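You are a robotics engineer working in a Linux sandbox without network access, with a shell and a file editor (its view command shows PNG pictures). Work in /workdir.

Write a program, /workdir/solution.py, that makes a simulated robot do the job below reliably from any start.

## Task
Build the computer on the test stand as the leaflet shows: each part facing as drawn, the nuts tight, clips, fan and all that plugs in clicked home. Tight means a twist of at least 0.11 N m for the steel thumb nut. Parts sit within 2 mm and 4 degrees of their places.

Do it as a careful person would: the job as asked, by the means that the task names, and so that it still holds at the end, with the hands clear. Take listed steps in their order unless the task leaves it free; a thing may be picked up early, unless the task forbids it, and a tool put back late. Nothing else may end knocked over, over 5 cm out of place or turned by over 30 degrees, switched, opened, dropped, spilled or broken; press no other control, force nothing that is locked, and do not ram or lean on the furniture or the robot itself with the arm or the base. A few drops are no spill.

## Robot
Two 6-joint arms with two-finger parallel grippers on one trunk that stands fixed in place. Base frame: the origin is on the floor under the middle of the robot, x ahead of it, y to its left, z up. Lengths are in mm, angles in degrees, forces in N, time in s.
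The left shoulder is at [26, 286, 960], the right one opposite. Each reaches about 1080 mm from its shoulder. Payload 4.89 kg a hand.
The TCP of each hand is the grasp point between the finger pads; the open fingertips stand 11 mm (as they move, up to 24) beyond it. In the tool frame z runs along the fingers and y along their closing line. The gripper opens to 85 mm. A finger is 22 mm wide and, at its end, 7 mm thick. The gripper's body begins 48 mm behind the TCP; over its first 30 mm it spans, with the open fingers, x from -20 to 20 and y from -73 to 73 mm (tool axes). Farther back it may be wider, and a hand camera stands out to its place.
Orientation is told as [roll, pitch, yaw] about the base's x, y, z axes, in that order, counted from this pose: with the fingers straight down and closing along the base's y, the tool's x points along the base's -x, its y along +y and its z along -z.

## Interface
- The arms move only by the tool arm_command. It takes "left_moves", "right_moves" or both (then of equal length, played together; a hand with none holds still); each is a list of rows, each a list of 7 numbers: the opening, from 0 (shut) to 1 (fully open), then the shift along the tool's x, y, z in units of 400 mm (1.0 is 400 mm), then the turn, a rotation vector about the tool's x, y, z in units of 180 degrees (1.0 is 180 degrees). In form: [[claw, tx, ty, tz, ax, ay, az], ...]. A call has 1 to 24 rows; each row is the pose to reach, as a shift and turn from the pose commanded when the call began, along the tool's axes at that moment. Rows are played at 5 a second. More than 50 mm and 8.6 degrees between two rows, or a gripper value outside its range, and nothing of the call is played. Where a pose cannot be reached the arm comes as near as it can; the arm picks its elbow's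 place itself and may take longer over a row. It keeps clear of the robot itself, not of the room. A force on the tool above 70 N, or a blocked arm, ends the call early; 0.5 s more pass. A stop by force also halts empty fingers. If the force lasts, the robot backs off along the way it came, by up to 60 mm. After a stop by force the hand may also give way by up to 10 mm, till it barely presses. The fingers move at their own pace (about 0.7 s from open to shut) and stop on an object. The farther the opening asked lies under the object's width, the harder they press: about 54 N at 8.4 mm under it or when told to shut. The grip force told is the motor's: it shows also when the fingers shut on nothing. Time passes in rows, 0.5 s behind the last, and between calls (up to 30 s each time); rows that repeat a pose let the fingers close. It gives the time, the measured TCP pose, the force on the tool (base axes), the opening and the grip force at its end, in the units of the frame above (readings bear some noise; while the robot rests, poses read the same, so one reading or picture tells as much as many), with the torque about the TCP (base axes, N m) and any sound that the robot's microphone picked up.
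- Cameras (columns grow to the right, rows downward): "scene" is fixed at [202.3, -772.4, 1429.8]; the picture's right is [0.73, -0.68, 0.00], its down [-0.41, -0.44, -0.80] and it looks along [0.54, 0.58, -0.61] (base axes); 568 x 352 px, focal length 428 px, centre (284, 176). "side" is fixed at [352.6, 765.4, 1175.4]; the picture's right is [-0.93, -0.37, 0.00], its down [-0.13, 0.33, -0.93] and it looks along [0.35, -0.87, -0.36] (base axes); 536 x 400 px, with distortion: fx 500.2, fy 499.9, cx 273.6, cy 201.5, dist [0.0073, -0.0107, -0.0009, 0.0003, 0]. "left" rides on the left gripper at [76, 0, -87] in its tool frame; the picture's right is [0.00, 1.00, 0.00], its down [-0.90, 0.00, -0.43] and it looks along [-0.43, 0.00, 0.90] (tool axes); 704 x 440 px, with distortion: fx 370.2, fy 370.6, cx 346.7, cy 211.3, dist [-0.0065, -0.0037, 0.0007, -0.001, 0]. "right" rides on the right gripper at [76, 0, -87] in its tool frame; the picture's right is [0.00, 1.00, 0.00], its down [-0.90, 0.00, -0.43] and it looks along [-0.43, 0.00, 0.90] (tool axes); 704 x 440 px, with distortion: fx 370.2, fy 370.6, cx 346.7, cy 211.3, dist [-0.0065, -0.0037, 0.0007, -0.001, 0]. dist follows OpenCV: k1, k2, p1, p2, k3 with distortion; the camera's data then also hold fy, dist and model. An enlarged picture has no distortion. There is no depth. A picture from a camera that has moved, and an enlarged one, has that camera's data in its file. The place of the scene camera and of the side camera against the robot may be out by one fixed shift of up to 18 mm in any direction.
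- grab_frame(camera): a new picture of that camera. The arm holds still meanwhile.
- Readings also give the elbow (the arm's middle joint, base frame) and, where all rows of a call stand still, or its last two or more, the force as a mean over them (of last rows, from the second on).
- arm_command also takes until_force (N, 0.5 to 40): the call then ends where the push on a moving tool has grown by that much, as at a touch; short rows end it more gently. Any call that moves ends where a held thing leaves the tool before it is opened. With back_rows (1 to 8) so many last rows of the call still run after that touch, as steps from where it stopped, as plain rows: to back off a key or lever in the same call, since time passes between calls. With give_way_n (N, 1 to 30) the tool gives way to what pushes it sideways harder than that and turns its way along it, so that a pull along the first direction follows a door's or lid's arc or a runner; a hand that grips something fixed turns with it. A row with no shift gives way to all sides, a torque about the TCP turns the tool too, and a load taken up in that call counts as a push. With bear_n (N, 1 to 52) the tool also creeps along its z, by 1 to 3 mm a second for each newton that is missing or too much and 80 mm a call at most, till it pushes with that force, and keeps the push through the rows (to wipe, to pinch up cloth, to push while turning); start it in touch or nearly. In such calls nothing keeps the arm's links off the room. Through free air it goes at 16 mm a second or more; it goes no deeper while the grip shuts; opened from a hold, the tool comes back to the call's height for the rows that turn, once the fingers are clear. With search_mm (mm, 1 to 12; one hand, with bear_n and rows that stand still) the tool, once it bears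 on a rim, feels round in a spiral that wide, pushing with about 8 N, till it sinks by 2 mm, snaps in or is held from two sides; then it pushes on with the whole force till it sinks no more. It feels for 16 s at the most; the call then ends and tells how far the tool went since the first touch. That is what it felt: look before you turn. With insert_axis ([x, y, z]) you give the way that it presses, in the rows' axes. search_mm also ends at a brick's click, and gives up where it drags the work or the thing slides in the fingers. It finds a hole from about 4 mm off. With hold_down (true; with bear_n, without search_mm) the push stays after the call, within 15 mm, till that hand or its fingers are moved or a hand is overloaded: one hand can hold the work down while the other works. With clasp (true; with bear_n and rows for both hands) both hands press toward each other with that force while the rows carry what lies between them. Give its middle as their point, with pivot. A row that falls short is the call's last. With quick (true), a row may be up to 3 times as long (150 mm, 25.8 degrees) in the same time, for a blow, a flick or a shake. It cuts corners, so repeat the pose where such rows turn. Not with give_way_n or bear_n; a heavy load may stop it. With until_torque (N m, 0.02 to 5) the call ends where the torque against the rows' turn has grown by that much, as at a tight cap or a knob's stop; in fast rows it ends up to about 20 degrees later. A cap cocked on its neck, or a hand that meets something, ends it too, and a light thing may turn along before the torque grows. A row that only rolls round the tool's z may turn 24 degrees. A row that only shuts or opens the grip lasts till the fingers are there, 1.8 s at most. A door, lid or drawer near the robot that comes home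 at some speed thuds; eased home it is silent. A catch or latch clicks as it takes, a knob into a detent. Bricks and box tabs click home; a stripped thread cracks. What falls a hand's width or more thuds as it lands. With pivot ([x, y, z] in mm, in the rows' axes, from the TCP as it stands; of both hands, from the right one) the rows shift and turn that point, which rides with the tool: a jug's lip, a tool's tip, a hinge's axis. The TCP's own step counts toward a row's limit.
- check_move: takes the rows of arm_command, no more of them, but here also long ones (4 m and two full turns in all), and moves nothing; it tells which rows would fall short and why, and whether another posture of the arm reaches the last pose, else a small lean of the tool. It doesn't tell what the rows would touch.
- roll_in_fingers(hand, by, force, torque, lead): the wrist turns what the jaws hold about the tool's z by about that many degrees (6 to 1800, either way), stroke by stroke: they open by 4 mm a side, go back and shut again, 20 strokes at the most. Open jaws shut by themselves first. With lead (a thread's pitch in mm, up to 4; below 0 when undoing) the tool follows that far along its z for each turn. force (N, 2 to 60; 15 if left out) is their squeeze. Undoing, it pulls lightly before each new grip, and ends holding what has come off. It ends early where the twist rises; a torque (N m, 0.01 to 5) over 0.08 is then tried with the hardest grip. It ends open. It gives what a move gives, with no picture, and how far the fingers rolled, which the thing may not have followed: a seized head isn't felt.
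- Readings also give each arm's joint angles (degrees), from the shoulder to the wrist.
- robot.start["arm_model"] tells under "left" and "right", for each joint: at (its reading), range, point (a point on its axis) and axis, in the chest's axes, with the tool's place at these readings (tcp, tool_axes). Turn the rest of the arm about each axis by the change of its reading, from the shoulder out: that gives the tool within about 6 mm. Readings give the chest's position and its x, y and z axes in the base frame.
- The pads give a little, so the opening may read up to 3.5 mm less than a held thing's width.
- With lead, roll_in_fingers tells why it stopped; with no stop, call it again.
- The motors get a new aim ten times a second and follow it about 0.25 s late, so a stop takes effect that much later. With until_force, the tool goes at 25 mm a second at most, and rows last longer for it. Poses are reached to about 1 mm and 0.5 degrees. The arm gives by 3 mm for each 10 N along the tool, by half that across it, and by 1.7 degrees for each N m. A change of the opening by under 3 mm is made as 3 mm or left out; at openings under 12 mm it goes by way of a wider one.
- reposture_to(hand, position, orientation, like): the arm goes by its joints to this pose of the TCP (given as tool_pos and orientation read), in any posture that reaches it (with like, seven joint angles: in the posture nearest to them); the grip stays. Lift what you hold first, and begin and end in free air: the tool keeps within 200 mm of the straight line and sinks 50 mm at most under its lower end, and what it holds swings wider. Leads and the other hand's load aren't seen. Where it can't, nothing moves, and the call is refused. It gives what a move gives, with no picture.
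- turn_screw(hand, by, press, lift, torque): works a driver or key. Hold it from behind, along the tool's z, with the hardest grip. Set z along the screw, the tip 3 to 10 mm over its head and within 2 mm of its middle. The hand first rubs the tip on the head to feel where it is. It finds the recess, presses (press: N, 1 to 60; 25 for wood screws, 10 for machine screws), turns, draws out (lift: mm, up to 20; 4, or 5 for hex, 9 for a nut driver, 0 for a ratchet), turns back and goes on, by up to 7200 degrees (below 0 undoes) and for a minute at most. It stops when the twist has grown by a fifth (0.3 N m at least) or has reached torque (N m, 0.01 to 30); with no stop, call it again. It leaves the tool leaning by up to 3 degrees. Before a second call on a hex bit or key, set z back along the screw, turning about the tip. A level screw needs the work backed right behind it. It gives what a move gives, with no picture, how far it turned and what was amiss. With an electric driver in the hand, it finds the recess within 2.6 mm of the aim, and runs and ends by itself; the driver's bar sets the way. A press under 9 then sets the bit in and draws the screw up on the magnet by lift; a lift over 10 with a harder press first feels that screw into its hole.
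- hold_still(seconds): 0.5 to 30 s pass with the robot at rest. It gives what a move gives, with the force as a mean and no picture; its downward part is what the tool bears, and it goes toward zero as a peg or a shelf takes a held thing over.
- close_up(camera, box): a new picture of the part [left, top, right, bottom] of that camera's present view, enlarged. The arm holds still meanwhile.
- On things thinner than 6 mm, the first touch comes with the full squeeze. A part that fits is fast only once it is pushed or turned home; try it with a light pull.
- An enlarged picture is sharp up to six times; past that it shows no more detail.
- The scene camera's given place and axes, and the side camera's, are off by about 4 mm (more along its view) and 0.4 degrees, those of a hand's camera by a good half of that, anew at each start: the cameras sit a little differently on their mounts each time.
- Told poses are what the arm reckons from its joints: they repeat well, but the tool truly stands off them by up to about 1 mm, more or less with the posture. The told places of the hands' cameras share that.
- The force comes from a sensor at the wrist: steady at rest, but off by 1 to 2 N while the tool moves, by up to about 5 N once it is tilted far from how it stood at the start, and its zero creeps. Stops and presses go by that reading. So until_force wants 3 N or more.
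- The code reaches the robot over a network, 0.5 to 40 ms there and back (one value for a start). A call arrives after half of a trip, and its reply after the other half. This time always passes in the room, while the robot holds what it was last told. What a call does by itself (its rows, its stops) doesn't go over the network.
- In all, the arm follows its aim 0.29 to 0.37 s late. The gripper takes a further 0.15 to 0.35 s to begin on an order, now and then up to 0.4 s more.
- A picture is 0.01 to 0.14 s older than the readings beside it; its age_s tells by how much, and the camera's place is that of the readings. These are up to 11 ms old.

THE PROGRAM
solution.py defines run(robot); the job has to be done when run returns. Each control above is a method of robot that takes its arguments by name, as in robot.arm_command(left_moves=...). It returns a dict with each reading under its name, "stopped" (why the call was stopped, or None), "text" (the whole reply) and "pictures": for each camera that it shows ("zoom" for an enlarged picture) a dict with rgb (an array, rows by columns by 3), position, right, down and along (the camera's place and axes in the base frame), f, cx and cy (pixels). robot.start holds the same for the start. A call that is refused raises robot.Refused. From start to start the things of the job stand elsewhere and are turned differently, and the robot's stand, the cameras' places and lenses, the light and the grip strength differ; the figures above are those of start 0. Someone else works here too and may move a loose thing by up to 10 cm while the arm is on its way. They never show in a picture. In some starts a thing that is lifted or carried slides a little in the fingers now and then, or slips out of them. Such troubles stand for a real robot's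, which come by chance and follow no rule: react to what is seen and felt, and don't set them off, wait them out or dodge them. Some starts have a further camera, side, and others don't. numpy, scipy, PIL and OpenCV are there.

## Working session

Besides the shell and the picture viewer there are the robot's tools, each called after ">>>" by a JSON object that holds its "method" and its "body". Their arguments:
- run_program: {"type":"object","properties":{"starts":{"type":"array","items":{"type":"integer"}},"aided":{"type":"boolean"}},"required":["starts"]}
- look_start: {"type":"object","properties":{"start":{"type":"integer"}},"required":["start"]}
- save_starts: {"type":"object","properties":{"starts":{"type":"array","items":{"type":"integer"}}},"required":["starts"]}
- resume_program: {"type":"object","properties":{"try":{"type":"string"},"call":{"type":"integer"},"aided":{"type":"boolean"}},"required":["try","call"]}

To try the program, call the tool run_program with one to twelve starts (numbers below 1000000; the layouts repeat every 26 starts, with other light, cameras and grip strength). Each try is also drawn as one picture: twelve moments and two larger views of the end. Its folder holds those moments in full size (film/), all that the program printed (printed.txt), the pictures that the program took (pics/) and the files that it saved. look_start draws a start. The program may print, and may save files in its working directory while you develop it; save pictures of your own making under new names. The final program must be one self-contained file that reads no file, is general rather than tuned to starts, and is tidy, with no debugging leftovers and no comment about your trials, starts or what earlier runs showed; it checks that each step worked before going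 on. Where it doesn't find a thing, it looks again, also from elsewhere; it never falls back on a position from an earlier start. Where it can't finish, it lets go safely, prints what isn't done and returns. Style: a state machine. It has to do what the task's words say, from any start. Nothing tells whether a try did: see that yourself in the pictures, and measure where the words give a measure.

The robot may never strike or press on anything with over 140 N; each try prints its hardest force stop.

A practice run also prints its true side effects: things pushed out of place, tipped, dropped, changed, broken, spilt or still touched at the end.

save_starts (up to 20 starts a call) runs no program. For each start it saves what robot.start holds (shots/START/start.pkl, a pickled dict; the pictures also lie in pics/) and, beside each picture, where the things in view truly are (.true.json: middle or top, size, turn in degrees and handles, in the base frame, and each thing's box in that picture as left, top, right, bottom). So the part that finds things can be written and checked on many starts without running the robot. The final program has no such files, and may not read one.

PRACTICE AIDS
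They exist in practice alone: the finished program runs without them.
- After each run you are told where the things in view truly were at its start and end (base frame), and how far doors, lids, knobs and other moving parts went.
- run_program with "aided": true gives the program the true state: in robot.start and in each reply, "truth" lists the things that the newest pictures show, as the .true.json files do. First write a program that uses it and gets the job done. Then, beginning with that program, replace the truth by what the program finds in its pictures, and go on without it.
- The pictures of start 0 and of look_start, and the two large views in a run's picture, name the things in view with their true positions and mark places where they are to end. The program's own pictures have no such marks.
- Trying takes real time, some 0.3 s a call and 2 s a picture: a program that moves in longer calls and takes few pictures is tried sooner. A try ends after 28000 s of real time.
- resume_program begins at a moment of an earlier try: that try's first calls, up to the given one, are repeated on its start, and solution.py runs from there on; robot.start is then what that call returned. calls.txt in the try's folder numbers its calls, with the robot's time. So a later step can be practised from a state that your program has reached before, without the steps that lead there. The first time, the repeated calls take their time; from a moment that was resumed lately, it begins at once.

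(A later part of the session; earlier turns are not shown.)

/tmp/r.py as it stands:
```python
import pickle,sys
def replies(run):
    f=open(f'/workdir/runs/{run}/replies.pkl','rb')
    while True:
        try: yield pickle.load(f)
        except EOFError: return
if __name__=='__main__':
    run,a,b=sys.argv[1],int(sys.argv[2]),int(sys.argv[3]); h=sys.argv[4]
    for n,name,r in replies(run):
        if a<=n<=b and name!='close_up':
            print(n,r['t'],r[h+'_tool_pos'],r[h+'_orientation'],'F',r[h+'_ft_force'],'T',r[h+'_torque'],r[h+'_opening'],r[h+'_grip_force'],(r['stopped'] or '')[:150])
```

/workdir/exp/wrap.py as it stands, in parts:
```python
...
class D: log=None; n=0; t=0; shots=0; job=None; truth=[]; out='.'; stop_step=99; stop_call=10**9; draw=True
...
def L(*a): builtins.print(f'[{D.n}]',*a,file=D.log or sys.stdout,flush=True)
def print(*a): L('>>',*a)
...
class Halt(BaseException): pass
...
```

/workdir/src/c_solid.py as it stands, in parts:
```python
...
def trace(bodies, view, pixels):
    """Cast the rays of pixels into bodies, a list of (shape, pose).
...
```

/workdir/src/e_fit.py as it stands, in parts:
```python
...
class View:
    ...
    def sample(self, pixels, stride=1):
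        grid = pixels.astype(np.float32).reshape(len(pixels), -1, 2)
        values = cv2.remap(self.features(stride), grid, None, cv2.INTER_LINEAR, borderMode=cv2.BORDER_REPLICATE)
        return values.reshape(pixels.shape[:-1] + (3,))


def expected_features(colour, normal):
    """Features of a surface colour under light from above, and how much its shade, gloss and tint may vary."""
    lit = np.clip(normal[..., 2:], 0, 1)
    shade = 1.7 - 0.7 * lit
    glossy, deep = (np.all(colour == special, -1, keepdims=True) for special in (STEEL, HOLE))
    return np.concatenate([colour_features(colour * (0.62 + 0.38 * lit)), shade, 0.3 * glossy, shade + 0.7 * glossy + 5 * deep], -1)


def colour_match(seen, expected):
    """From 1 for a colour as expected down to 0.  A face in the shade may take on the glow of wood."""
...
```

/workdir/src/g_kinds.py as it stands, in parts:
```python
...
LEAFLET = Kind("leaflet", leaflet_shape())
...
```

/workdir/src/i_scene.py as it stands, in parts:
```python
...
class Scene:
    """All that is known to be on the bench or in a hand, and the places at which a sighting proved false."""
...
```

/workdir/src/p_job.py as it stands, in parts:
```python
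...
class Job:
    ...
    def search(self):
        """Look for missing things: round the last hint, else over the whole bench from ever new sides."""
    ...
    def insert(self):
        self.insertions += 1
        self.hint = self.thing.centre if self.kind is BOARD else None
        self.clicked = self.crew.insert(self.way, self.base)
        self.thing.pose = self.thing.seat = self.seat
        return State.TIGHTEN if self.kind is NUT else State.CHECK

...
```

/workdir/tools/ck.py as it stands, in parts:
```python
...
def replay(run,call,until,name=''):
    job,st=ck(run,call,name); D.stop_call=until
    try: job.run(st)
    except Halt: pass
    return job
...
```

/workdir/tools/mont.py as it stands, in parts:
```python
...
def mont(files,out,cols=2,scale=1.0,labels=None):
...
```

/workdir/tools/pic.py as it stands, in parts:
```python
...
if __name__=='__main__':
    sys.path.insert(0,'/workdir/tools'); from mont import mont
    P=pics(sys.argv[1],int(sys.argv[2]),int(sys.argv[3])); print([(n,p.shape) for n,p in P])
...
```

```bash
cd /workdir; ls runs | sed 's/_.*//' | uniq -c | tail -14 | tr '\n' ';'; cat > /tmp/slips.py <<'EOF'
import glob,re,pickle,sys
sys.path.insert(0,'/tmp')
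import numpy as np
from r import replies
for d in sorted(glob.glob('/workdir/runs/0[2-4]*_start*')):
    try: L=open(d+'/log.txt').read().splitlines()
    except: continue
    state=''
    ev=[]
    for i,l in enumerate(L):
        m=re.match(r'\[(\d+)\] ([A-Z_]{4,}) (.*) step (\d+) t=(\d+)',l)
        if m and m[2] not in('CARRY',): state=(m[2],m[3],m[1],m[5])
        if 'STOP stopped' in l and 'left the tool' in l and state[0]!='TIGHTEN':
            n=int(l[1:l.index(']')]); hand='left' if 'left hand' in l else 'right'
            nxt=[x for x in L[i:i+40] if 'discovered' in x][:1]
            ev.append((n,state,hand,re.search(r'row \d+',l)[0],nxt[0][:90] if nxt else ''))
    if ev:
        try: R={n:r for n,name,r in replies(d.split('/')[-1]) if name!='close_up' and n>0}
        except Exception as e: R={}
        for n,state,hand,row,nxt in ev:
            r=R.get(n); print(d[-11:],n,state,row,r and r[hand+'_tool_pos'],r and r['t'],nxt[6:])
EOF
python /tmp/slips.py
```

```text
      1 026;      2 027;      1 028;      2 029;     10 030;      1 031;      1 032;      1 033;      1 034;      1 035;     10 036;     10 037;      9 039;     10 040;030_start12 134 ('PICK', 'network card', '128', '262') row 7 [853.8, -111.4, 806.2] 276.1   discovered [('network card', 0.74, [-13, -22, 10])] missing []
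030_start13 451 ('INSERT', 'thumb nut', '450', '1091') row 4 [681.8, -206.7, 831.0] 1092.1   discovered [('thumb nut', 0.77, [84, -210, 5])] missing []
036_start12 386 ('PICK', 'thumb nut', '378', '861') row 6 [784.4, -17.6, 824.9] 876.4   discovered [('thumb nut', 0.23, [-63, -167, 6])] missing []
/036_start4 143 ('PICK', 'power module', '137', '283') row 1 [947.8, -247.7, 779.7] 297.2   discovered [('beeper', 0.46, [-64, -16, 15])] missing []
/036_start4 154 ('PICK', 'power module', '149', '308') row 1 [943.8, -242.4, 769.2] 320.9   discovered [('beeper', 0.46, [-64, -16, 15])] missing []
/036_start6 186 ('PICK', 'power module', '181', '358') row 4 [1070.5, -402.8, 775.2] 371.7 
037_start26 412 ('INSERT', 'thumb nut', '411', '1061') row 7 [736.4, 207.8, 847.4] 1063.2   discovered [('thumb nut', 0.86, [-390, -182, 6])] missing []
037_start26 824 ('PASS_OVER', 'network card', '823', '1954') row 12 [995.6, -304.7, 928.1] 1957.6   discovered [('network card', 0.61, [239, 142, 12])] missing []
037_start27 506 ('INSERT', 'thumb nut', '505', '1235') row 10 [727.9, 34.5, 829.6] 1237.7   discovered [('thumb nut', 0.71, [-175, -152, 7])] missing []
037_start29 124 ('PUT_DOWN', 'thumb nut', '123', '246') row 6 [763.1, -26.4, 834.6] 248.2   discovered [('thumb nut', 0.81, [-88, -48, 11])] missing []
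037_start29 265 ('PICK', 'thumb nut', '259', '576') row 7 [665.2, 86.6, 817.3] 590.6   discovered [('thumb nut', 0.65, [-208, -200, 18])] missing []
037_start30 614 ('INSERT', 'storage stick', '613', '1518') row 4 [715.5, -328.7, 833.6] 1519.5   discovered [('storage stick', 0.63, [216, -160, 5])] missing []
037_start30 976 ('PICK', 'graphics card', '969', '2275') row 4 [1037.2, -420.6, 792.9] 2292.0   discovered [('graphics card', 0.57, [294, 173, 8])] missing []
037_start30 992 ('PICK', 'graphics card', '985', '2307') row 4 [1034.2, -419.8, 788.2] 2323.2   discovered [('graphics card', 0.6, [284, 161, 7])] missing []
039_start16 102 ('PICK', 'network card', '96', '198') row 7 [844.5, -40.4, 805.7] 214.1   discovered [('network card', 0.69, [-95, -26, 11])] missing []
039_start25 678 ('RECOVER', 'thumb nut', '677', '1688') row 6 [936.2, -209.2, 808.2] 1690.3   discovered [('thumb nut', 0.42, [106, -16, 11])] missing []
039_start26 185 ('PUT_DOWN', 'beeper', '184', '388') row 1 [975.7, 24.5, 806.6] 391.2   discovered [('beeper', 0.75, [-144, 101, 6])] missing []
039_start26 234 ('PICK', 'beeper', '228', '482') row 1 [976.2, 53.3, 774.5] 493.3 
/039_start3 139 ('PUT_DOWN', 'mainboard', '138', '275') row 4 [857.1, 270.6, 842.0] 276.4   discovered [('board rest', 0.23, [-278, 18, 10]), ('mainboard', 0.57, [-385, 13, 2
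040_start36 587 ('INSERT', 'storage stick', '586', '1501') row 5 [747.1, -332.7, 833.1] 1502.6   discovered [('storage stick', 0.59, [245, -163, 8])] missing []
040_start36 1017 ('PASS_OVER', 'beeper', '1008', '2418') row 1 [679.1, -326.1, 839.4] 2435.9 
040_start37 906 ('PICK', 'memory module', '899', '2286') row 5 [876.8, -189.1, 841.5] 2299.4 
040_start45 496 ('INSERT', 'thumb nut', '495', '1245') row 18 [935.7, -179.3, 848.5] 1249.3   discovered [('thumb nut', 0.48, [116, 98, 3])] missing []
```

```bash
cd /workdir; cat src/k_travel.py; cat src/m_plan.py
```

```text
# ----------------------------------------------------------------------------
# Travel through free air.
# ----------------------------------------------------------------------------

TRAVEL_GAP = 12.0
CRUISE_HEIGHT = 62.0
HOME_SWING = -20.0

# Routes to try: the height over the cruise's, how far the hand backs off at either end, and whether it goes by its home.
ROUTES = ([(height, (0, 0), False) for height in (0, 18, 36, 60, 100)]
          + [(height, retreats, False) for height in (18, 100) for retreats in ((0, 70), (70, 0), (70, 70), (150, 0), (0, 150))]
          + [(height, retreats, by_home) for by_home in (False, True) for height in (160, 250, 60) for retreats in ((0, 0), (70, 70))])


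def home_posture(swing=HOME_SWING):
    """Drawn back and high, with the camera on the bench; swing turns the arm inward."""
    return vec(swing, -20, 100, 92, 90, 0)


def postures_between(kinematics, start, goal, step=40.0):
    """Postures from start (left out) to goal, so close together that each is one row."""
    count = max(1, math.ceil(np.abs(goal - start).max() / 12))
    while True:
        postures = np.linspace(start, goal, count + 1)
        tools = kinematics.forward(postures)
        shifts, turns = distance(tools[:-1], tools[1:])
        excess = max(shifts.max() / step, turns.max() / 8)
        if excess <= 1:
            return postures[1:]
        count = math.ceil(count * excess)


def climb(arm, tool, retreat, height):
    """Postures from a tool pose back along the fingers, then upward and as near the shoulder as reach demands; or None."""
    back = unit((arm.kinematics.base - tool[:3, 3]) * (1, 1, 0))
    first = backed(tool, np.linspace(0, retreat, math.ceil(retreat / 25) + 1)[:, None])
    height = max(height - (first[-1, 2, 3] - tool[2, 3]), 0)
    shares = np.linspace(0, 1, math.ceil(height / 25) + 1)[1:, None]
    for pull in (0, 0.2, 0.5, 1.0):
        postures = arm.kinematics.solve(np.concatenate([first, shifted(first[-1], height * (shares * EZ + shares ** 2 * pull * back))]))
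        if np.all(arm.kinematics.margin(postures[1:]) > 1):
            return postures
    return None


def find_route(arm, goal, opening, obstacles, level):
    """The lowest clear route to a tool pose, as rows of tool poses, or None.

    But for short hops the hand first rises over all that may lie unseen on the bench.
    """
    kinematics, tools = arm.kinematics, np.array([arm.aim, goal])
    ends = kinematics.solve(tools)
    if np.isnan(ends).any() or kinematics.margin(ends[1]) < 1:
        return None
    boxes = arm.boxes(ends, opening, arm.grasp)
    end_gaps = boxes.gaps(obstacles, TRAVEL_GAP)
    if end_gaps[1] < 0.3:
        return None
    lowest = np.array([(boxes.centres - boxes.extents)[boxes.tags == k, 2].min() for k in (0, 1)]) - level
    shift, turn = distance(*tools)
    home = home_posture(ends[:, 0].mean()) + vec(0, 12, 0, 0, 0, ends[:, 5].mean())
    tried = set()
    for cruise, retreats, by_home in [(-np.inf, (0, 0), False)] * int(shift < 70 and turn < 20) + ROUTES:
        heights = np.maximum(CRUISE_HEIGHT + cruise - lowest, 0)
        if (*heights, retreats, by_home) in tried:
            continue
        tried.add((*heights, retreats, by_home))
        up, down = (climb(arm, *end) for end in zip(tools, retreats, heights))
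        if up is None or down is None:
            continue
        stops = [up[-1]] + [home] * by_home + [down[-1]]
        across = [postures_between(kinematics, a, b) for a, b in zip(stops, stops[1:])]
        path = np.vstack([up, up[-1:], *across, down[::-1]])
        fine = np.vstack([path, (path[1:] + path[:-1]) / 2])
        rows = kinematics.forward(fine)
        needed = np.min([gap - 1 + 0.2 * np.maximum(distance(rows, tool)[0] - 50, 0) for gap, tool in zip(end_gaps, tools)], axis=0)
        shifts, turns = distance(rows[:len(path) - 1], rows[1:len(path)])
        if shifts.max() < 49 and turns.max() < 8.5 and np.all(
                arm.boxes(fine, opening, arm.grasp).gaps(obstacles, TRAVEL_GAP) >= np.minimum(needed, TRAVEL_GAP)):
            return list(rows[1:len(path)])
    return None


def sight_lines(eye, points):
    """Thin boxes from an eye to just short of each point, tagged by point."""
    spans = np.asarray(points) - eye
    halves = np.column_stack([np.full((len(spans), 2), 0.5), length(spans) / 2 - 3])
    return Boxes(eye + unit(spans) * halves[:, 2:], frame_zy(spans, vec(0.6, 0.8, 0)), halves, np.arange(len(spans)))


def eye_at(point, tilt, azimuth, range_mm):
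    return point + range_mm * (EZ * math.cos(math.radians(tilt)) + direction(azimuth) * math.sin(math.radians(tilt)))


def viewpoints(arm, eye, point):
    """Tool poses with the camera at an eye and a point just above its fingers in the picture, the handiest first."""
    cameras = pose(eye, frame_zy(point - eye, direction(np.arange(0, 360, 15)) + 1e-3 * EZ) @ rot(EX, -7))
    tools = cameras @ inverse(arm.mount)
    postures = arm.kinematics.solve(tools)
    costs = (0.3 * np.abs(postures - arm.posture).max(1) + np.abs(postures[:, 4] - 90) + 0.2 * np.abs(postures[:, 5])
             + angle_between(tools[:, :3, 2], -EZ))
    usable = np.flatnonzero(arm.kinematics.margin(postures) >= JOINT_MARGIN)
    return tools[usable[np.argsort(costs[usable])]]


# ----------------------------------------------------------------------------
# Planning: which hand takes a part, how, and by what way it comes to its seat.
# ----------------------------------------------------------------------------

MOST_TILT = 66.0
HOVER, LIFT = 5.0, 35.0
AWKWARD, DEAD_END = 26.0, 120.0
NUT_WIDTH, LEAST_HOLD = 16.0, 6.6
# What is up as a nut is turned over in stages: it is stood on its rim, and then let go leaning, so that it falls flat.
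NUT_STAGES = [unit(vec(1, 0, -0.2)), unit(vec(1, 0, 1.3))]
TURNS = Rotation.random(900, random_state=1).as_matrix()


def fingertip_heights(tools, widths):
    """How high the lowest corner of the fingertips stands at each tool pose."""
    x, y, z, height = np.moveaxis(tools[..., 2, :], -1, 0)
    return height + z * fingertip_reach(widths) - 11 * np.abs(x) - (widths / 2 + 9) * np.abs(y)


class Site:
    """Poses at which one hand may take a part or let it go, with what each grasp costs at each of them.

    Reach is worked out for all grasps at once, room only for those that come into question.
    At a tight site the fingers may graze things, and the hand makes do with less room.
    """

    def __init__(self, arm, grasps, poses, obstacles, floor, lift, retreat, tight=False):
        self.arm, self.grasps, self.obstacles, self.retreat = arm, grasps, obstacles, retreat
        self.finger_gap, self.body_gap, self.spread = (-0.4, 1.0, 7.0) if tight else (0.6, 4.0, 13.0)
        self.tools = poses @ grasps.tools[:, None]
        tilts = angle_between(self.tools[..., :3, 2], -EZ)
        usable = (tilts < MOST_TILT) & (fingertip_heights(self.tools, grasps.widths[:, None]) > floor + self.finger_gap)
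        tools = self.tools[usable]
        ease = np.min([arm.kinematics.ease(t) for t in (tools, shifted(tools, EZ * lift), backed(tools, retreat))], 0)
        self.costs = np.full(tilts.shape, np.inf)
        self.costs[usable] = np.where(ease > JOINT_MARGIN, (tilts[usable] / 25) ** 2 + 12 / np.maximum(ease, 1), np.inf)
        self.checked = np.zeros(len(tilts), bool)

    def check(self, rows):
        """Add what lack of room costs these grasps."""
        rows = rows[~self.checked[rows]]
        self.checked[rows] = True
        for width in np.unique(self.grasps.widths[rows]):
            alike = rows[self.grasps.widths[rows] == width]
            row, column = np.nonzero(np.isfinite(self.costs[alike]))
            if len(row):
                self.costs[alike[row], column] += self._room_costs(self.tools[alike[row], column], width)

    def _room_costs(self, tools, width):
        costs = np.full(len(tools), np.inf)
        narrow = Boxes.at(finger_spans(width + 4, width), tools).gaps(self.obstacles, 3)
        fits = narrow > self.finger_gap
        if fits.any():
            tools, narrow = tools[fits], narrow[fits]
            wide = Boxes.at(finger_spans(min(width + 13, FULL_OPENING)), tools).gaps(self.obstacles, 1)
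            body = Boxes.joined([Boxes.at(body_spans(min(width + self.spread, FULL_OPENING)), tools)] + [
                link_boxes(self.arm.kinematics, self.arm.kinematics.solve(t)) for t in (tools, backed(tools, self.retreat))])
            body = body.gaps(self.obstacles, 12)
            cramped = 4 / np.maximum(narrow, 0.8) + 8 * np.maximum(0.8 - narrow, 0) + 1.5 * (wide < 0.5) + 3 * np.maximum(4 - body, 0)
            costs[fits] = np.where(body > self.body_gap, cramped + 12 / np.maximum(body, 1), np.inf)
        return costs

    def tool(self, row):
        return self.tools[row, self.costs[row].argmin()]


def cheapest_grasps(sites, count=1, limit=np.inf):
    """The cheapest grasps that fit at all the sites, one of each group, as (cost, row)."""
    grasps, checked = sites[0].grasps, np.zeros(len(sites[0].checked), bool)
    chunk = max(24, 240 // max(site.costs.shape[1] for site in sites))
    while True:
        totals = grasps.costs + sum(site.costs.min(1) for site in sites)
        order = np.argsort(totals)[:np.sum(totals < limit)]
        sure = order[checked[order]]
        leaders = sure[np.sort(np.unique(grasps.groups[sure], return_index=True)[1])][:count]
        bound = totals[leaders[-1]] if len(leaders) == count else limit
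        rows = order[~checked[order] & (totals[order] + 2.3 * len(sites) < bound)][:chunk]
        if not len(rows):
            return [(totals[row], row) for row in leaders]
        checked[rows] = True
        for site in sites:
            site.check(rows)
            rows = rows[np.isfinite(site.costs[rows].min(1))]


class Way:
    """A hand's way to a part or with it: the tool's pose at its end, the grasp, and what all that follows costs.

    seats tells that it ends in the part's seat; shift is by how much the fingertips then push the part.
    """

    def __init__(self, cost, arm, tool, grasp, seats=False, shift=None):
        self.cost, self.arm, self.tool, self.grasp, self.seats, self.shift = cost, arm, tool, grasp, seats, shift


def cheapest(ways):
    return min((way for way in ways if way), key=lambda way: way.cost, default=None)


class Planner:
    """Finds ways in a scene."""

    def __init__(self, scene, arms):
        self.scene, self.arms = scene, arms

    def other(self, arm):
        return self.arms[arm is self.arms[0]]

    def pick_site(self, arm, thing, placed=None, tight=False, rough=None):
        """Each grasp's cost at a thing where it lies, or at another place; what failed on it before costs more."""
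        poses = thing.pose[None] if rough else thing.kind.equals(thing.pose if placed is None else placed)
        site = Site(arm, rough or thing.kind.grasps, poses, self.scene.obstacles([thing]), self.scene.level,
                    LIFT / 2 if tight else LIFT, APPROACH, tight)
        site.costs += self._failures(site, thing)
        return site

    @staticmethod
    def _failures(site, thing):
        """What likeness to the grasps that have failed on a thing costs at a site."""
        misses = [distance(site.tools, tool) for tool in thing.failed_grasps]
        return sum(5 * np.exp(-(shift / 8) ** 2 - (turn / 25) ** 2) for shift, turn in misses)

    def seat_site(self, arm, thing, seat, grasps, tight=False):
        kind, rise = thing.kind, thing.kind.entry + HOVER + 8
        turns = pose(rotation=yaws(48)) if kind is NUT else kind.symmetries
        return Site(arm, grasps, shifted(seat, kind.drop * EZ) @ turns, self.scene.obstacles([thing]),
                    seat[2, 3] - 45, rise - kind.drop, rise, tight)

    @staticmethod
    def _way(cost, site, row, thing):
        grasps = site.grasps
        return Way(cost, site.arm, site.tool(row), Grasp(thing, inverse(grasps.tools[row]), grasps.widths[row], grasps.exact))

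    def _direct(self, picks, seats, thing):
        best = None
        for pick in sorted(picks, key=lambda site: site.costs.min()):
            for cost, row in cheapest_grasps([pick, seats[pick.arm]], limit=best.cost if best else np.inf):
                best = self._way(cost, pick, row, thing)
        return best

    def _free_spots(self, thing, up):
        return self.scene.free_spots(thing, up, [arm.kinematics.base for arm in self.arms])

    def _way_aside(self, thing, tight=False, rough=None):
        picks = [self.pick_site(arm, thing, None, tight, rough) for arm in self.arms]
        ways = [self._way(cost, site, row, thing) for site in picks for cost, row in cheapest_grasps([site], 10)]
        return next((way for way in sorted(ways, key=lambda way: way.cost) if self.way_down(way.arm, way.grasp, way.tool @ way.grasp.hold)), None)

    def way_aside(self, thing):
        """The best way to take a thing up in order to lay it on a free spot; if need be a tight or rough grasp, or a nudge."""
        way = self._way_aside(thing)
        if not (way and way.cost < AWKWARD):
            way = cheapest([way, self._way_aside(thing, True)])
        if thing.kind is BOARD or (way and way.cost < AWKWARD):
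            return way
        rough = rough_grasps(thing.kind.shape, thing.pose)
        return cheapest([way, rough and self._way_aside(thing, True, rough), self.way_to_nudge(thing)])

    @staticmethod
    def _next_stage(thing, lain):
        """For a nut that is not upright, what is to be up when it is let go next, in a list."""
        return [up for up in NUT_STAGES if thing.kind is NUT and up[2] > lain[2, 2] + 0.45][:1]

    def way_to_turn(self, thing):
        """The best way to take up a nut that is not upright, so that it can be turned by a stage."""
        ways = []
        for up, arm in itertools.product(self._next_stage(thing, thing.pose), self.arms):
            pick = self.pick_site(arm, thing)
            spots = shifted(self._free_spots(thing, up)[0].reshape(-1, SPOT_YAWS, 4, 4)[::9].reshape(-1, 4, 4), 3.5 * EZ)
            down = Site(arm, NUT.grasps, spots, self.scene.obstacles([thing]), self.scene.level, 20, 20)
            ways += [self._way(cost, pick, row, thing) for cost, row in cheapest_grasps([pick, down])]
        return cheapest(ways)

    def _free_shifts(self, thing):
        """The shifts over the bench in which a thing meets nothing, as (what they and the pick after them cost, shift)."""
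        obstacles = self.scene.obstacles([thing])

        def room(shift):
            path = shifted(thing.pose, np.linspace(0, 1, 16)[:, None] * shift + 2 * EZ)
            return Boxes.at(thing.kind.shape.hull, path, 0).gaps(obstacles, 2)[0]

        ways = direction(heading(self.scene.stand.pose[:3, 0]) + np.arange(0, 360, 22.5))
        for shift in np.concatenate([25 * ways, 50 * ways, 85 * ways]):
            place = self.scene.local(thing.centre + shift)
            if room(shift) > room(0 * shift) - 1 and all(low < x < high for x, (low, high) in zip(place, FREE_BENCH[:2])):
                picks = [self.pick_site(arm, thing, shifted(thing.pose, shift)) for arm in self.arms]
                yield min([cost for site in picks for cost, _ in cheapest_grasps([site])] + [60]) + length(shift) / 20, shift

    def way_to_nudge(self, thing):
        """The best way to push a thing, with shut fingertips, to where a hand gets at it more easily."""
        foot = thing.centre * (1, 1, 0) + apply(thing.pose, thing.kind.shape.vertices)[:, 2].min() * EZ
        obstacles, ways = self.scene.obstacles([thing]), []
        for onward, shift in sorted(self._free_shifts(thing), key=lambda choice: choice[0]):
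            if ways and onward / 2 + 10 > cheapest(ways).cost:
                break
            frame = pose(foot, rot(EZ, heading(shift)))
            pushers, stroke = nudges(thing.kind.shape, inverse(frame) @ thing.pose), shift + 4 * unit(shift)
            for arm in self.arms:
                sites = [Site(arm, pushers, shifted(frame, share * stroke)[None], obstacles, foot[2], 0, 25, True) for share in (0, 0.33, 0.67, 1)]
                sites[0].costs += 6 * self._failures(sites[0], thing)
                ways += [Way(6 + onward / 2 + cost / 4, arm, sites[0].tool(row), None, shift=stroke) for cost, row in cheapest_grasps(sites)]
        return cheapest(ways)

    def way_to_seat(self, thing, seat):
        """The best way to take a thing up so that it reaches its seat, directly or by way of the other hand."""
        picks = [self.pick_site(arm, thing) for arm in self.arms]
        seats = {arm: self.seat_site(arm, thing, seat, thing.kind.grasps) for arm in self.arms}
        best = self._direct(picks, seats, thing)
        if thing.kind in (BOARD, NUT) or (best and best.cost < AWKWARD):
            return best
        for pick in picks:
            givers = cheapest_grasps([pick], 70)
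            takers = self._takers(seats[self.other(pick.arm)], thing) if givers else []
            for cost, row in givers:
                if not takers or (best and cost + takers[0][0] + 4 > best.cost):
                    break
                way = self._way(cost, pick, row, thing)
                meeting = self._handover(pick.arm, way.grasp, takers, best.cost - cost if best else np.inf)
                if meeting:
                    way.cost += meeting.cost
                    best = cheapest([best, way])
        return best

    def way_on(self, arm, seat):
        """Where a held thing goes next on its way to a seat: into it, to the other hand, or down for a better grasp."""
        grasp = arm.grasp
        passable = grasp.exact and grasp.thing.kind not in (BOARD, NUT)
        way = self.way_in(arm, grasp, seat) if grasp.exact else None
        if passable and not (way and way.cost < AWKWARD):
            way = cheapest([way, self.way_over(arm, seat)])
        way = way or self.way_down(arm, grasp, grasp.thing.pose, seat)
        if passable and not (way and way.cost < DEAD_END):
            return self.way_over(arm, seat, and_back=True) or way
        return way

    def way_in(self, arm, grasp, seat):
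        """The tool's pose at the seat for a grasp that is had already."""
        site = self.seat_site(arm, grasp.thing, seat, Grasps.single(inverse(grasp.hold), grasp.width), True)
        return cheapest(Way(cost, arm, shifted(site.tool(0), -grasp.thing.kind.drop * EZ), grasp, True) for cost, _ in cheapest_grasps([site]))

    def _ways_down(self, arm, grasp, up):
        """For each yaw the best way to a free spot, as (way, the thing's pose there); fingers that stand out let it fall a little."""
        thing = grasp.thing
        spots, costs = self._free_spots(thing, up)
        if not len(spots):
            return []
        grounds = np.min(spots[:, 2, :3] @ thing.kind.shape.vertices.T, axis=1) + spots[:, 2, 3]
        falls = np.maximum(grounds + 0.3 - fingertip_heights(spots @ inverse(grasp.hold), grasp.width), 0)
        site = Site(arm, Grasps.single(inverse(grasp.hold), grasp.width), shifted(spots, falls[:, None] * EZ),
                    self.scene.obstacles([thing]), self.scene.level, 20, 20, True)
        site.check(np.arange(1))
        costs = np.where(falls < 15, site.costs[0] + costs + falls, np.inf)
        best = costs.reshape(-1, SPOT_YAWS).argmin(0) * SPOT_YAWS + np.arange(SPOT_YAWS)
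        return [(Way(costs[k], arm, site.tools[0, k], grasp), spots[k]) for k in best if np.isfinite(costs[k])]

    def way_down(self, arm, grasp, lain, seat=None):
        """The way to a free spot where a held thing will lie as it has lain, and from which it best gets to a seat.

        A nut that is not upright is turned by a stage, if its grasp allows that.
        """
        thing, up = grasp.thing, grasp.thing.kind.side_up(lain)
        ups = [up, lain[2, :3]] if grasp.exact and angle_between(up, lain[2, :3]) > 8 else [lain[2, :3], up]
        stage = self._next_stage(thing, lain)
        ways = next(filter(None, (self._ways_down(arm, grasp, side) for side in stage + ups)), [])
        if seat is not None and not stage:
            seats = {user: self.seat_site(user, thing, seat, thing.kind.grasps) for user in self.arms}
            for way, spot in ways:
                picks = [self.pick_site(user, thing, spot) for user in self.arms]
                onward = self._direct(picks, seats, thing)
                way.cost += min(onward.cost, 60) if onward else DEAD_END + self._unhandiness(picks, spot, seat, thing)
        return cheapest(way for way, _ in ways)

    @staticmethod
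    def _unhandiness(picks, placed, seat, thing):
        """For a thing with no direct way to its seat: how hard it is to take up, or for the board, how far it has yet to turn."""
        if thing.kind is BOARD:
            return distance(placed, seat)[1] / 4
        return min([cost for site in picks for cost, _ in cheapest_grasps([site])] + [DEAD_END])

    def way_over(self, giver, seat, and_back=False):
        """The other hand's way to take over what the giver holds, to fit it or to give it back in a better grasp.

        The way's tool pose fixes where the two hands meet.
        """
        thing = giver.grasp.thing
        takers = self._takers(self.seat_site(giver if and_back else self.other(giver), thing, seat, thing.kind.grasps), thing)
        return self._handover(giver, giver.grasp, self._go_betweens(takers, thing) if and_back and takers else takers)

    def _go_betweens(self, takers, thing):
        """Grasps from which one of the takers can take over, in the takers' form."""
        grasps = thing.kind.grasps
        order = np.argsort(grasps.costs)
        rows = order[np.unique(grasps.groups[order], return_index=True)[1]]
        tools, widths = grasps.tools[rows], grasps.widths[rows]
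        onward = [cost + self._crowding(Grasp(thing, inverse(tool), width), tools, widths) for cost, tool, width in takers[:24:3]]
        return list(zip(grasps.costs[rows] + np.min(onward, 0), tools, widths))

    @staticmethod
    def _crowding(grasp, tools, widths):
        """What nearness to a hand in a grasp costs a second hand at tool poses in the thing's frame."""
        opened, costs = min(grasp.width + 14, FULL_OPENING), np.zeros(len(tools))
        first = Boxes.at(finger_spans(opened, grasp.width) + body_spans(opened), inverse(grasp.hold))
        for width in np.unique(widths):
            alike = widths == width
            gaps = Boxes.at(finger_spans(width + 14, width) + body_spans(width + 14), tools[alike]).gaps(first, 12)
            costs[alike] = np.where(gaps > 2.2, 16 / np.maximum(gaps, 1), np.inf)
        return costs

    @staticmethod
    def _takers(site, thing):
        """Grasps that fit at a seat, as (cost, tool in the thing's frame, width), the cheapest first."""
        return [(cost, like @ site.grasps.tools[row], site.grasps.widths[row])
                for cost, row in cheapest_grasps([site], 240 // len(thing.kind.symmetries)) for like in thing.kind.symmetries]

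    def _handover(self, giver, grasp, takers, limit=np.inf):
        if not takers:
            return None
        costs, tools, widths = map(np.array, zip(*takers))
        costs += self._crowding(grasp, tools, widths)
        for k in np.argsort(costs)[:4]:
            if costs[k] + 3 < limit:
                taking = Grasp(grasp.thing, inverse(tools[k]), widths[k])
                for cost, meeting in self._meeting(giver, grasp, taking):
                    return Way(costs[k] + cost, self.other(giver), meeting @ tools[k], taking)
        return None

    def _meeting(self, giver, giving, taking):
        """Yields (cost, pose of the thing) for places over the bench at which both hands can hold it."""
        taker, shape = self.other(giver), giving.thing.kind.shape
        hands = ((giver, inverse(giving.hold)), (taker, inverse(taking.hold)))
        tilts = np.array([angle_between(TURNS @ tool[:3, 2], -EZ) for _, tool in hands])
        turns = np.argsort(tilts.max(0))[:160]
        places, place_costs = self.scene.meeting_places()
        poses = pose(places[:, None] - TURNS[turns] @ shape.centre, TURNS[turns]).reshape(-1, 4, 4)
        ease = np.min([arm.kinematics.ease(backed(poses @ tool, way)) for arm, tool in hands for way in (0, APPROACH + 10)], 0)
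        costs = (place_costs[:, None] + (tilts.max(0)[turns] / 50) ** 2).ravel() + 25 / np.maximum(ease, 1)
        usable = np.flatnonzero(ease > 8)
        usable = usable[np.argsort(costs[usable])][:60]
        if not len(usable):
            return
        obstacles = self.scene.obstacles([giving.thing])
        postures = [arm.kinematics.solve(poses[usable] @ tool) for arm, tool in hands]
        gaps = np.minimum(giver.boxes(postures[0], giving.width + 14, giving).gaps(obstacles, 25),
                          taker.boxes(postures[1], taking.width + 14).gaps(obstacles, 25))
        for k in np.flatnonzero(gaps > 20):
            links = [link_boxes(arm.kinematics, q[k:k + 1]) for (arm, _), q in zip(hands, postures)]
            if min(links[0].gaps(taker.boxes(postures[1][k], 40), 25)[0], links[1].gaps(giver.boxes(postures[0][k], 40), 25)[0]) > 20:
                yield costs[usable[k]], poses[usable[k]]

    def _leaning_site(self, arm, thing, point, width, leans, sides, heights, count):
        """A site for fingertips over a point of a thing, leaning and shifted along their width, at many yaws.

        The pads always reach down to LEAST_HOLD over the point.
        """
        tools, costs = [], []
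        for lean, side, height in itertools.product(leans, sides, heights):
            turn = rot(EY, lean) @ FINGERS_DOWN
            tips = vec(side + 5 * turn[0, 2], 0, height + 11 * abs(turn[2, 0]))
            across, _, beyond = (LEAST_HOLD * EZ - tips) @ turn
            if abs(across) < 11 and beyond < 0:
                tools.append(pose(tips - turn[:, 2] * fingertip_reach(width), turn))
                costs.append((side / 4) ** 2 + height / 2 + (lean / 20) ** 2)
        rows = np.arange(len(tools))
        grasps = Grasps(np.array(tools), np.full(len(rows), width), np.array(costs), rows)
        site = Site(arm, grasps, pose(point, yaws(count)), self.scene.obstacles([thing]), point[2] - 1, 14, 14, True)
        for chunk in np.array_split(rows, math.ceil(len(rows) / 5)):
            site.check(chunk)
        return site

    def way_to_press(self, thing):
        """The best pose of shut fingers on the top of a thing that sits in its seat."""
        top = apply(thing.pose, EZ * thing.kind.shape.high[2])
        sites = [self._leaning_site(arm, thing, top, 0.0, range(-30, 31, 5), [0], [0], 24) for arm in self.arms]
        return cheapest(Way(cost, site.arm, site.tool(row), None) for site in sites for cost, row in cheapest_grasps([site]))

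    def strokes(self, arm, nut):
        """The best arc over which a hand can turn a nut on its stud: (cost, tool at the arc's start, degrees)."""
        arcs = []
        for choices in (([0], [0], [2]), (range(-33, 34, 2), range(-9, 10, 3), (2, 3, 4))):
            site = self._leaning_site(arm, nut, nut.pose[:3, 3], NUT_WIDTH, *choices, 72)
            for stroke in (10, 15, 20, 30, 40, 60, 90, 135, 180, 270):
                worst = np.max([np.roll(site.costs, k, 1) for k in range(stroke // 5 + 1)], 0) + site.grasps.costs[:, None]
                arcs.append((worst.min() + 300 / stroke, site.tools.reshape(-1, 4, 4)[worst.argmin()], stroke))
            if min(arc[0] for arc in arcs) < 12:
                break
        return min(arcs, key=lambda arc: arc[0])
```

```bash
cd /workdir; ls runs/040_start45/o | awk -F_ '$1>=497 && $1<=700' | grep search | tr '\n' ' '; cat tools/t_surv.py; cat /tmp/cmp2.py; cat tools/mont.py
```

```text
0502_34_search.jpg 0511_36_search.jpg 0520_38_search.jpg 0566_40_search.jpg 0574_42_search.jpg 0582_44_search.jpg 0629_46_search.jpg 0666_53_search.jpg 0676_55_search.jpg 0685_57_search.jpg 0693_59_search.jpg """replays the start of runs up to the survey's pictures, caches (scene, sights), and runs the discovery"""
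from ck import *
D.log=open('/dev/null','w'); D.draw=False; D.out='/tmp'
os.makedirs('/tmp/sv',exist_ok=True); k0,kn=int(sys.argv[1]),int(sys.argv[2]); res={}
class J: robot=None
for d in sorted(glob.glob(W+'runs/03[679]_*')+glob.glob(W+'runs/0[4-9]?_*'))[k0::kn]:
    run=os.path.basename(d); f=f'/tmp/sv/{run}.pkl'
    if not os.path.exists(f):
        if not os.path.exists(d+'/start.pkl'): continue
        job=D.job=Job(Replay(d,0)); D.n=0; keep=Scene.discover
        def grab(sc,sights,*a): Pk(open(f,'wb')).dump((sc,sights)); raise Halt()
        Scene.discover=grab
        try: job.run()
        except (Halt,Exception) as e: pass
        Scene.discover=keep
        if not os.path.exists(f): print(run,'no replay'); continue
    D.job=J(); sc,sights=loader(f,None); J.scene=sc; t=time.process_time()
    sc.discover(sights,[BOARD]+FIXTURES+PARTS[1:]); sc.discover(sights,PARTS,True); sc.find_pedestal(sights)
    res[run]=[(t.kind.name,round(float(t.score),2),np.round(sc.local(t.centre)).astype(int)) for t in sc.things[2:]]
    print(run,f'{time.process_time()-t:.0f}s miss',[k.name for k in PARTS+FIXTURES[:2] if sc.missing(k)],'low',[(n,s,p.tolist()) for n,s,p in res[run] if s<SURE],flush=True)
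pickle.dump(res,open(f'/tmp/sv_{sys.argv[3]}_{k0}.pkl','wb'))
import pickle,numpy as np,sys
def ld(t): 
    r={}
    for k in (0,1): r.update(pickle.load(open(f'/tmp/sv_{t}_{k}.pkl','rb')))
    return r
o,n=ld(sys.argv[1]),ld(sys.argv[2])
for run in sorted(n):
    for A,B,t in ((o,n,'old only'),(n,o,'new only')):
        x=[(a,s,p.tolist()) for a,s,p in A.get(run,[]) if not any(a==b and np.linalg.norm(p-q)<6 for b,_,q in B.get(run,[]))]
        if x: print(run,t,x)
import sys,cv2,numpy as np
def mont(files,out,cols=2,scale=1.0,labels=None):
    ims=[cv2.imread(f) if isinstance(f,str) else f for f in files]
    h=max(i.shape[0] for i in ims); w=max(i.shape[1] for i in ims)
    rows=(len(ims)+cols-1)//cols
    M=np.zeros((rows*h,cols*w,3),np.uint8)
    for k,i in enumerate(ims):
        i=i.copy()
        lab=labels[k] if labels else (files[k] if isinstance(files[k],str) else str(k))
        cv2.putText(i,lab[-40:],(3,14),0,0.5,(0,255,255),1)
        M[k//cols*h:k//cols*h+i.shape[0],k%cols*w:k%cols*w+i.shape[1]]=i
    if scale!=1: M=cv2.resize(M,None,fx=scale,fy=scale,interpolation=cv2.INTER_AREA if scale<1 else cv2.INTER_CUBIC)
    cv2.imwrite(out,M)
if __name__=='__main__':
    mont(sys.argv[4:],sys.argv[1],int(sys.argv[2]),float(sys.argv[3]))
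```

```bash
cd /workdir; python tools/mont.py /tmp/a.png 1 1 runs/040_start45/o/0502_34_search.jpg runs/040_start45/o/0520_38_search.jpg
```

```text
(no output)
```

View /tmp/a.png

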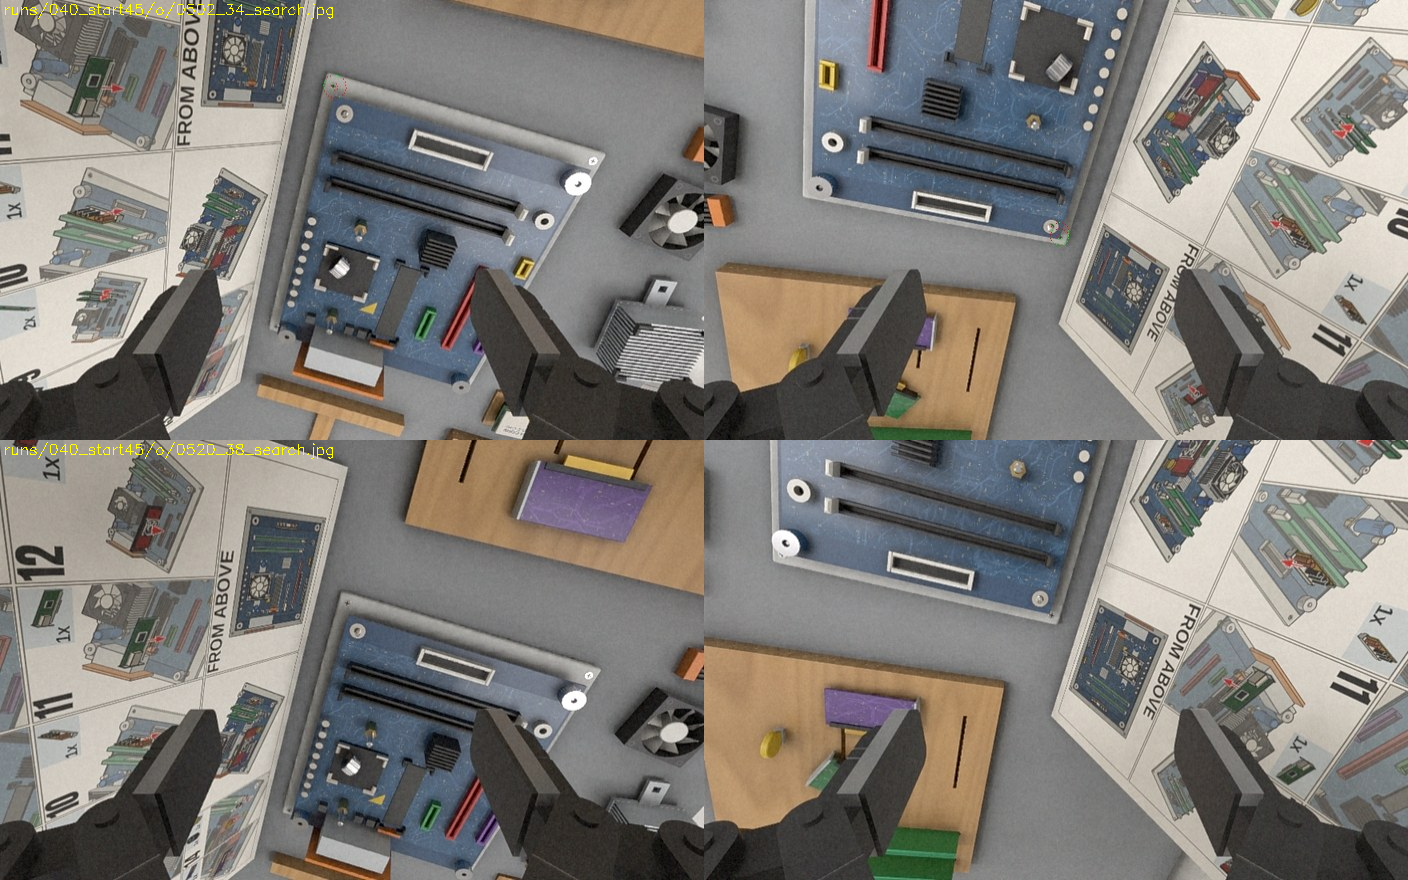

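```bash
cd /workdir; sed -n 80,138p src/d_models.py; sed -n 153,234p src/d_models.py; grep -n "def trace" -A32 src/c_solid.py
```

```text
    solids += socket(POWER_AT, (7.8, 50.8), (13.7, 56.7), (0, 6.5), (1.0, 1.0), WHITE)
    solids.append(slab(POWER_AT, (7.8, 50.8), (0, 0.6), BLACK))
    for centre in MEMORY_AT:
        solids += socket(centre, (2.6, 134), (8.5, 142), (0, 6.4), (1, 1), BLACK)
        solids += [wall("x", about(centre[0], 8.5), centre[1] + sign * 67.0, centre[1] + sign * 71, (6.4, 16.1),
                        (2.0, 2.0), colour) for sign, colour in ((-1, WHITE), (1, BLACK))]
    for centre, length, colour in ((NETWORK_AT, 26.7, SLOT_GREEN), (GRAPHICS_AT, 80.7, SLOT_RED),
                                   (DIAGNOSTIC_AT, 40.7, SLOT_PURPLE), (CELL_AT, 10.7, YELLOW)):
        solids += socket(centre, (length, 2.6), (length + 5.8, 8.6), (0, 6.45), (1, 1), colour)
    solids += [slab((25 + k * 3.4, -13), (1.7, 22), (3, 17.2), BLACK) for k in range(-3, 4)]
    solids += [cylinder("z", (0, 8.5), (12 * k - 66, 86), 6.5, STEEL, sides=16) for k in range(8)]
    solids += [slab((-80, y), (8, 8), (0, 5.1), BLACK) for y in (18, 30, 66)]
    return Shape(solids)


def stand_shape():
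    """The test stand; its origin lies on the bench under the middle of the four studs."""
    solids = [box(square(249.6), (-104.7, 104.2), (4.8, 6), PLATE), box((-122, -118), (-14, 69), (6, 52), ORANGE)]
    for hole in BOARD_HOLES:
        solids += [cylinder("z", (6, 18), hole, 10, BRASS, sides=6), cylinder("z", (18, 26.6), hole, 4.05, STEEL),
                   cylinder("z", (26.6, 28.1), hole, 4.05, STEEL, 2)]
    return Shape(solids)


def nut_shape():
    return Shape([cylinder("z", (0, 10), (0, 0), 16.1, STEEL), cylinder("z", (-0.03, 10.03), (0, 0), 4.4, HOLE, sides=16)])


def processor_shape():
    return Shape([box(square(37.5), square(37.5), (0, 1.3), CHIP_GREEN),
                  box(square(33.1), square(33.1), (1.3, 4.6), WHITE),
                  extrude("z", decal(4.6), [(-15.9, -15.9), (-3, -15.9), (-15.9, -3)], YELLOW)])


def stick_shape():
    return Shape([box((-40, -32), square(22.1), (0, 9.7), ORANGE), box((-32, 40), square(22.1), (0, 6.9), BLACK)]
                 + [box((-32, 40), about(4 * k - 10, 2.15), (6.9, 9.7), BLACK) for k in range(6)])


def cooler_shape():
    solids = [box(square(29.8), square(29.8), (0, 3), COPPER), box(square(58.1), square(58.1), (3, 6.7), ALUMINIUM)]
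    solids += [box(about(3.55 * k, 1.3), square(58.1), (6.7, 32.1), ALUMINIUM) for k in range(-8, 9)]
    for sign in (-1, 1):
        solids += [box((sign * 29, sign * 54.1), square(16.15), (3, 6.1), ALUMINIUM),
                   slab((sign * 46, 0), (5.95, 5.95), (2.97, 6.13), (90, 90, 90))]
    return Shape(solids + socket((0, 0), (50.9, 50.9), (58, 58), (32.1, 36.1), (1.5, 1.5), BLACK, (10.5, 10.5)))


def clip_shape():
    return Shape([cylinder("z", (0, 33), (0, 0), 13, CLIP_BLUE), cylinder("z", (33, 34), (0, 0), 13, CLIP_BLUE, 11),
                  cylinder("z", decal(0), (0, 0), 5.8, (14, 38, 76), sides=16)])


def fan_shape():
    return Shape([box(square(50.1), square(50.1), (0, 15), BLACK),
                  cylinder("z", (-0.03, 15.03), (0, 0), 46, (85, 85, 82)),
                  cylinder("z", decal(15.03), (0, 0), 19, WHITE)])


def card_solids(plug, length, height, colour):
    """What the cards share: plug, board, the black strip over the plug and the bracket."""
    return [box(square(plug), square(2), (0, 5.7), GOLD),
            box(square(length), square(2), (5.7, height - 0.2), colour),
            box(square(length - 8), square(6.3), (5.7, 9.3), BLACK),
            box((-length / 2 - 1.6, -length / 2), (-9.1, 3.1), (6.1, height), ALUMINIUM)]


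def network_shape():
    return Shape(card_solids(26, 70.3, 43.7, CARD_GREEN) + [box((-35.1, -15), (-8.1, -1), (17.5, 33.4), STEEL),
                                                            box((0, 14), (-2.6, -1), (19.8, 33.2), BLACK)])


def graphics_shape():
    return Shape(card_solids(80.3, 120.3, 57.6, CARD_RED) + [box((-55.2, 56), (-5.1, -1), (8, 53.2), SLOT_RED),
                                                             box((-13, 29), (-12, -5.1), (9.6, 51.6), BLACK)])


def diagnostic_shape():
    return Shape(card_solids(40.2, 70.3, 39.7, CARD_PURPLE) + [box((0, 26.1), (-5, -1), (17.7, 35.4), BLACK)])


def cell_shape():
    return Shape([box(square(10), square(2), (0, 5.7), GOLD), box(square(14.1), square(6.1), (5.7, 10.3), WHITE),
                  cylinder("y", square(4.4), (0, 19.7), 20.8, YELLOW, sides=32)])


def beeper_shape():
    return Shape([cylinder("z", (0, 1), (0, 0), 2.7, GOLD, 5, sides=16), cylinder("z", (1, 6.1), (0, 0), 5, GOLD, sides=16),
                  cylinder("z", (6.1, 17.4), (0, 0), 12.5, BLACK)])


def rack_shape():
    slots = (((-43, 89), (81, 3)), ((-43, 39), (27, 3)), ((-43, -9), (41, 3)), ((76, -84), (8, 51)))
    return Shape([box(square(230), square(240), (0, 13.5), WOOD)]
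                 + [slab(centre, size, decal(13.5), WOOD_SHADE) for centre, size in slots])


def block_shape():
    return Shape([box(square(185), square(92), (0, 12), WOOD)]
                 + [slab((x, 23), (size, size), decal(12), WOOD_SHADE) for x, size in ((-70, 14), (-25, 14), (20, 6))])


def rest_shape():
    return Shape([slab((x, 0), (18, 160), (0, 14), WOOD) for x in (-73, 73)] + [slab((0, 0), (128, 20), (0, 14), WOOD)])


def pedestal_shape():
    return Shape([box(square(46), square(46), (0, 4), WOOD), box(square(28), square(28), (4, 12.5), BLACK)])


def leaflet_shape():
    """The leaflet on its backing; its origin is the middle of its lower edge."""
    return Shape([box(square(420), (0, 300), (-4, 0), WHITE)])


def fingertip_reach(opening):
    """How far the fingertips stand beyond the TCP."""
    return np.sqrt(57.5 ** 2 - (opening / 2 - 5.7) ** 2) - 33.2


def pad_shape(opening):
    """The two finger pads, in the tool's frame."""
    tip, half, radius, length = fingertip_reach(opening), 10.95, 4.75, 37.35
    arc = [(half - radius + radius * math.cos(a), tip - radius + radius * math.sin(a))
           for a in np.radians(np.linspace(0, 90, 7))]
    outline = [(half, tip - length)] + arc + [(-x, z) for x, z in arc[::-1]] + [(-half, tip - length)]
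    face, rubber = opening / 2, 1.53
    solids = []
    for sign in (-1, 1):
        solids += [extrude("y", (sign * face, sign * (face + rubber)), outline, FINGER_GREY, True),
                   extrude("y", (sign * (face + rubber), sign * (face + 6.6)), outline, PAD_GREY, True)]
    return Shape(solids)


def finger_shape(opening):
    """The fingers behind the pads, as far as they stand in the own camera's way."""
    tip, face = fingertip_reach(opening), opening / 2
    profile = [(6.6, -38), (6.6, -6.2), (11.6, -6.2), (13.9, -11.2), (13.9, -38)]
    knuckle = [(2, -56), (1.2, -37.5), (15, -37.5), (47 - 0.14 * opening, -48), (47 - 0.14 * opening, -56)]
    return Shape([extrude("x", square(width), [(sign * (face + y), tip + z) for y, z in outline], FINGER_GREY)
                  for sign in (-1, 1) for width, outline in ((14.4, profile), (27, knuckle))])
110:def trace(bodies, view, pixels):
111-    """Cast the rays of pixels into bodies, a list of (shape, pose).
112-
113-    Gives for each ray the depth, the body's index (-1 for none), the colour and the normal of what it meets.
114-    """
115-    count = len(pixels)
116-    depth, owner = np.full(count, np.inf), np.full(count, -1)
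117-    colour, normal = np.zeros((count, 3)), np.zeros((count, 3))
118-    rays = view.rays(pixels)
119-    for index, (shape, placed) in enumerate(bodies):
120-        corners, corner_depth = view.project(apply(placed, shape.vertices))
121-        behind = np.minimum.reduceat(corner_depth, shape.first_vertex) < 5
122-        low = np.minimum.reduceat(corners, shape.first_vertex)
123-        high = np.maximum.reduceat(corners, shape.first_vertex)
124-        near = ((pixels[:, 0] >= low[:, :1]) & (pixels[:, 0] <= high[:, :1])
125-                & (pixels[:, 1] >= low[:, 1:]) & (pixels[:, 1] <= high[:, 1:]) & ~behind[:, None])
126-        origin = apply(inverse(placed), view.position)
127-        local = rays @ placed[:3, :3]
128-        for number in np.flatnonzero(near.any(1)):
129-            solid, which = shape.solids[number], np.flatnonzero(near[number])
130-            slope = local[which] @ solid.normals.T
131-            slope[np.abs(slope) < 1e-9] = 1e-9
132-            crossing = (solid.offsets - solid.normals @ origin) / slope
133-            entering = np.where(slope < 0, crossing, -np.inf)
134-            face = entering.argmax(1)
135-            enter = entering[np.arange(len(which)), face]
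136-            hit = (enter < np.where(slope > 0, crossing, np.inf).min(1)) & (enter < depth[which]) & (enter > 0)
137-            which = which[hit]
138-            depth[which], owner[which], colour[which] = enter[hit], index, solid.colour
139-            normal[which] = solid.normals[face[hit]] @ placed[:3, :3].T
140-    return depth, owner, colour, normal
```

```bash
cd /workdir/tools; export OMP_NUM_THREADS=1; cat > /tmp/nov.py <<'EOF'
import sys; sys.path.insert(0,'/workdir/tools')
from ck import *
D.log=open('/dev/null','w'); D.draw=False
keep=Scene.discover; got=[]
def grab(sc,sights,*a): got.append((sc,sights)); raise Halt()
Scene.discover=grab
replay('040_start45',495,520)
sc,sights=got[0]; ims=[]
for view,mid,r in sights:
    t=time.time()
    px=np.mgrid[:440:2,:704:2][::-1].reshape(2,-1).T.astype(float)
    bodies=[t_.body for t_ in sc.things if not t_.held and t_.kind is not LEAFLET]+view.blockers
    depth,owner,col,nor=trace(bodies,view,px)
    m=colour_match(view.sample(px),expected_features(col,nor)); m[owner<0]=1
    m=m.reshape(220,352); print(time.time()-t)
    ims+=[view.rgb[:,:,::-1].copy(),cv2.cvtColor(cv2.resize((255*m).astype(np.uint8),(704,440)),cv2.COLOR_GRAY2BGR)]
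mont(ims,'/tmp/a.png',2)
EOF
python /tmp/nov.py
```

```text
insert: the right arm was stopped: stopped in row 18 (right hand): the held thing left the tool; the commanded pose is now the measured oneTraceback (most recent call last):
  File "/tmp/nov.py", line 14, in <module>
    m=colour_match(view.sample(px),expected_features(col,nor)); m[owner<0]=1
                   ~~~~~~~~~~~^^^^
  File "/workdir/src/e_fit.py", line 80, in sample
    values = cv2.remap(self.features(stride), grid, None, cv2.INTER_LINEAR, borderMode=cv2.BORDER_REPLICATE)
cv2.error: OpenCV(4.12.0) /io/opencv/modules/imgproc/src/imgwarp.cpp:1713: error: (-215:Assertion failed) dst.cols < SHRT_MAX && dst.rows < SHRT_MAX && src.cols < SHRT_MAX && src.rows < SHRT_MAX in function 'remap'
```

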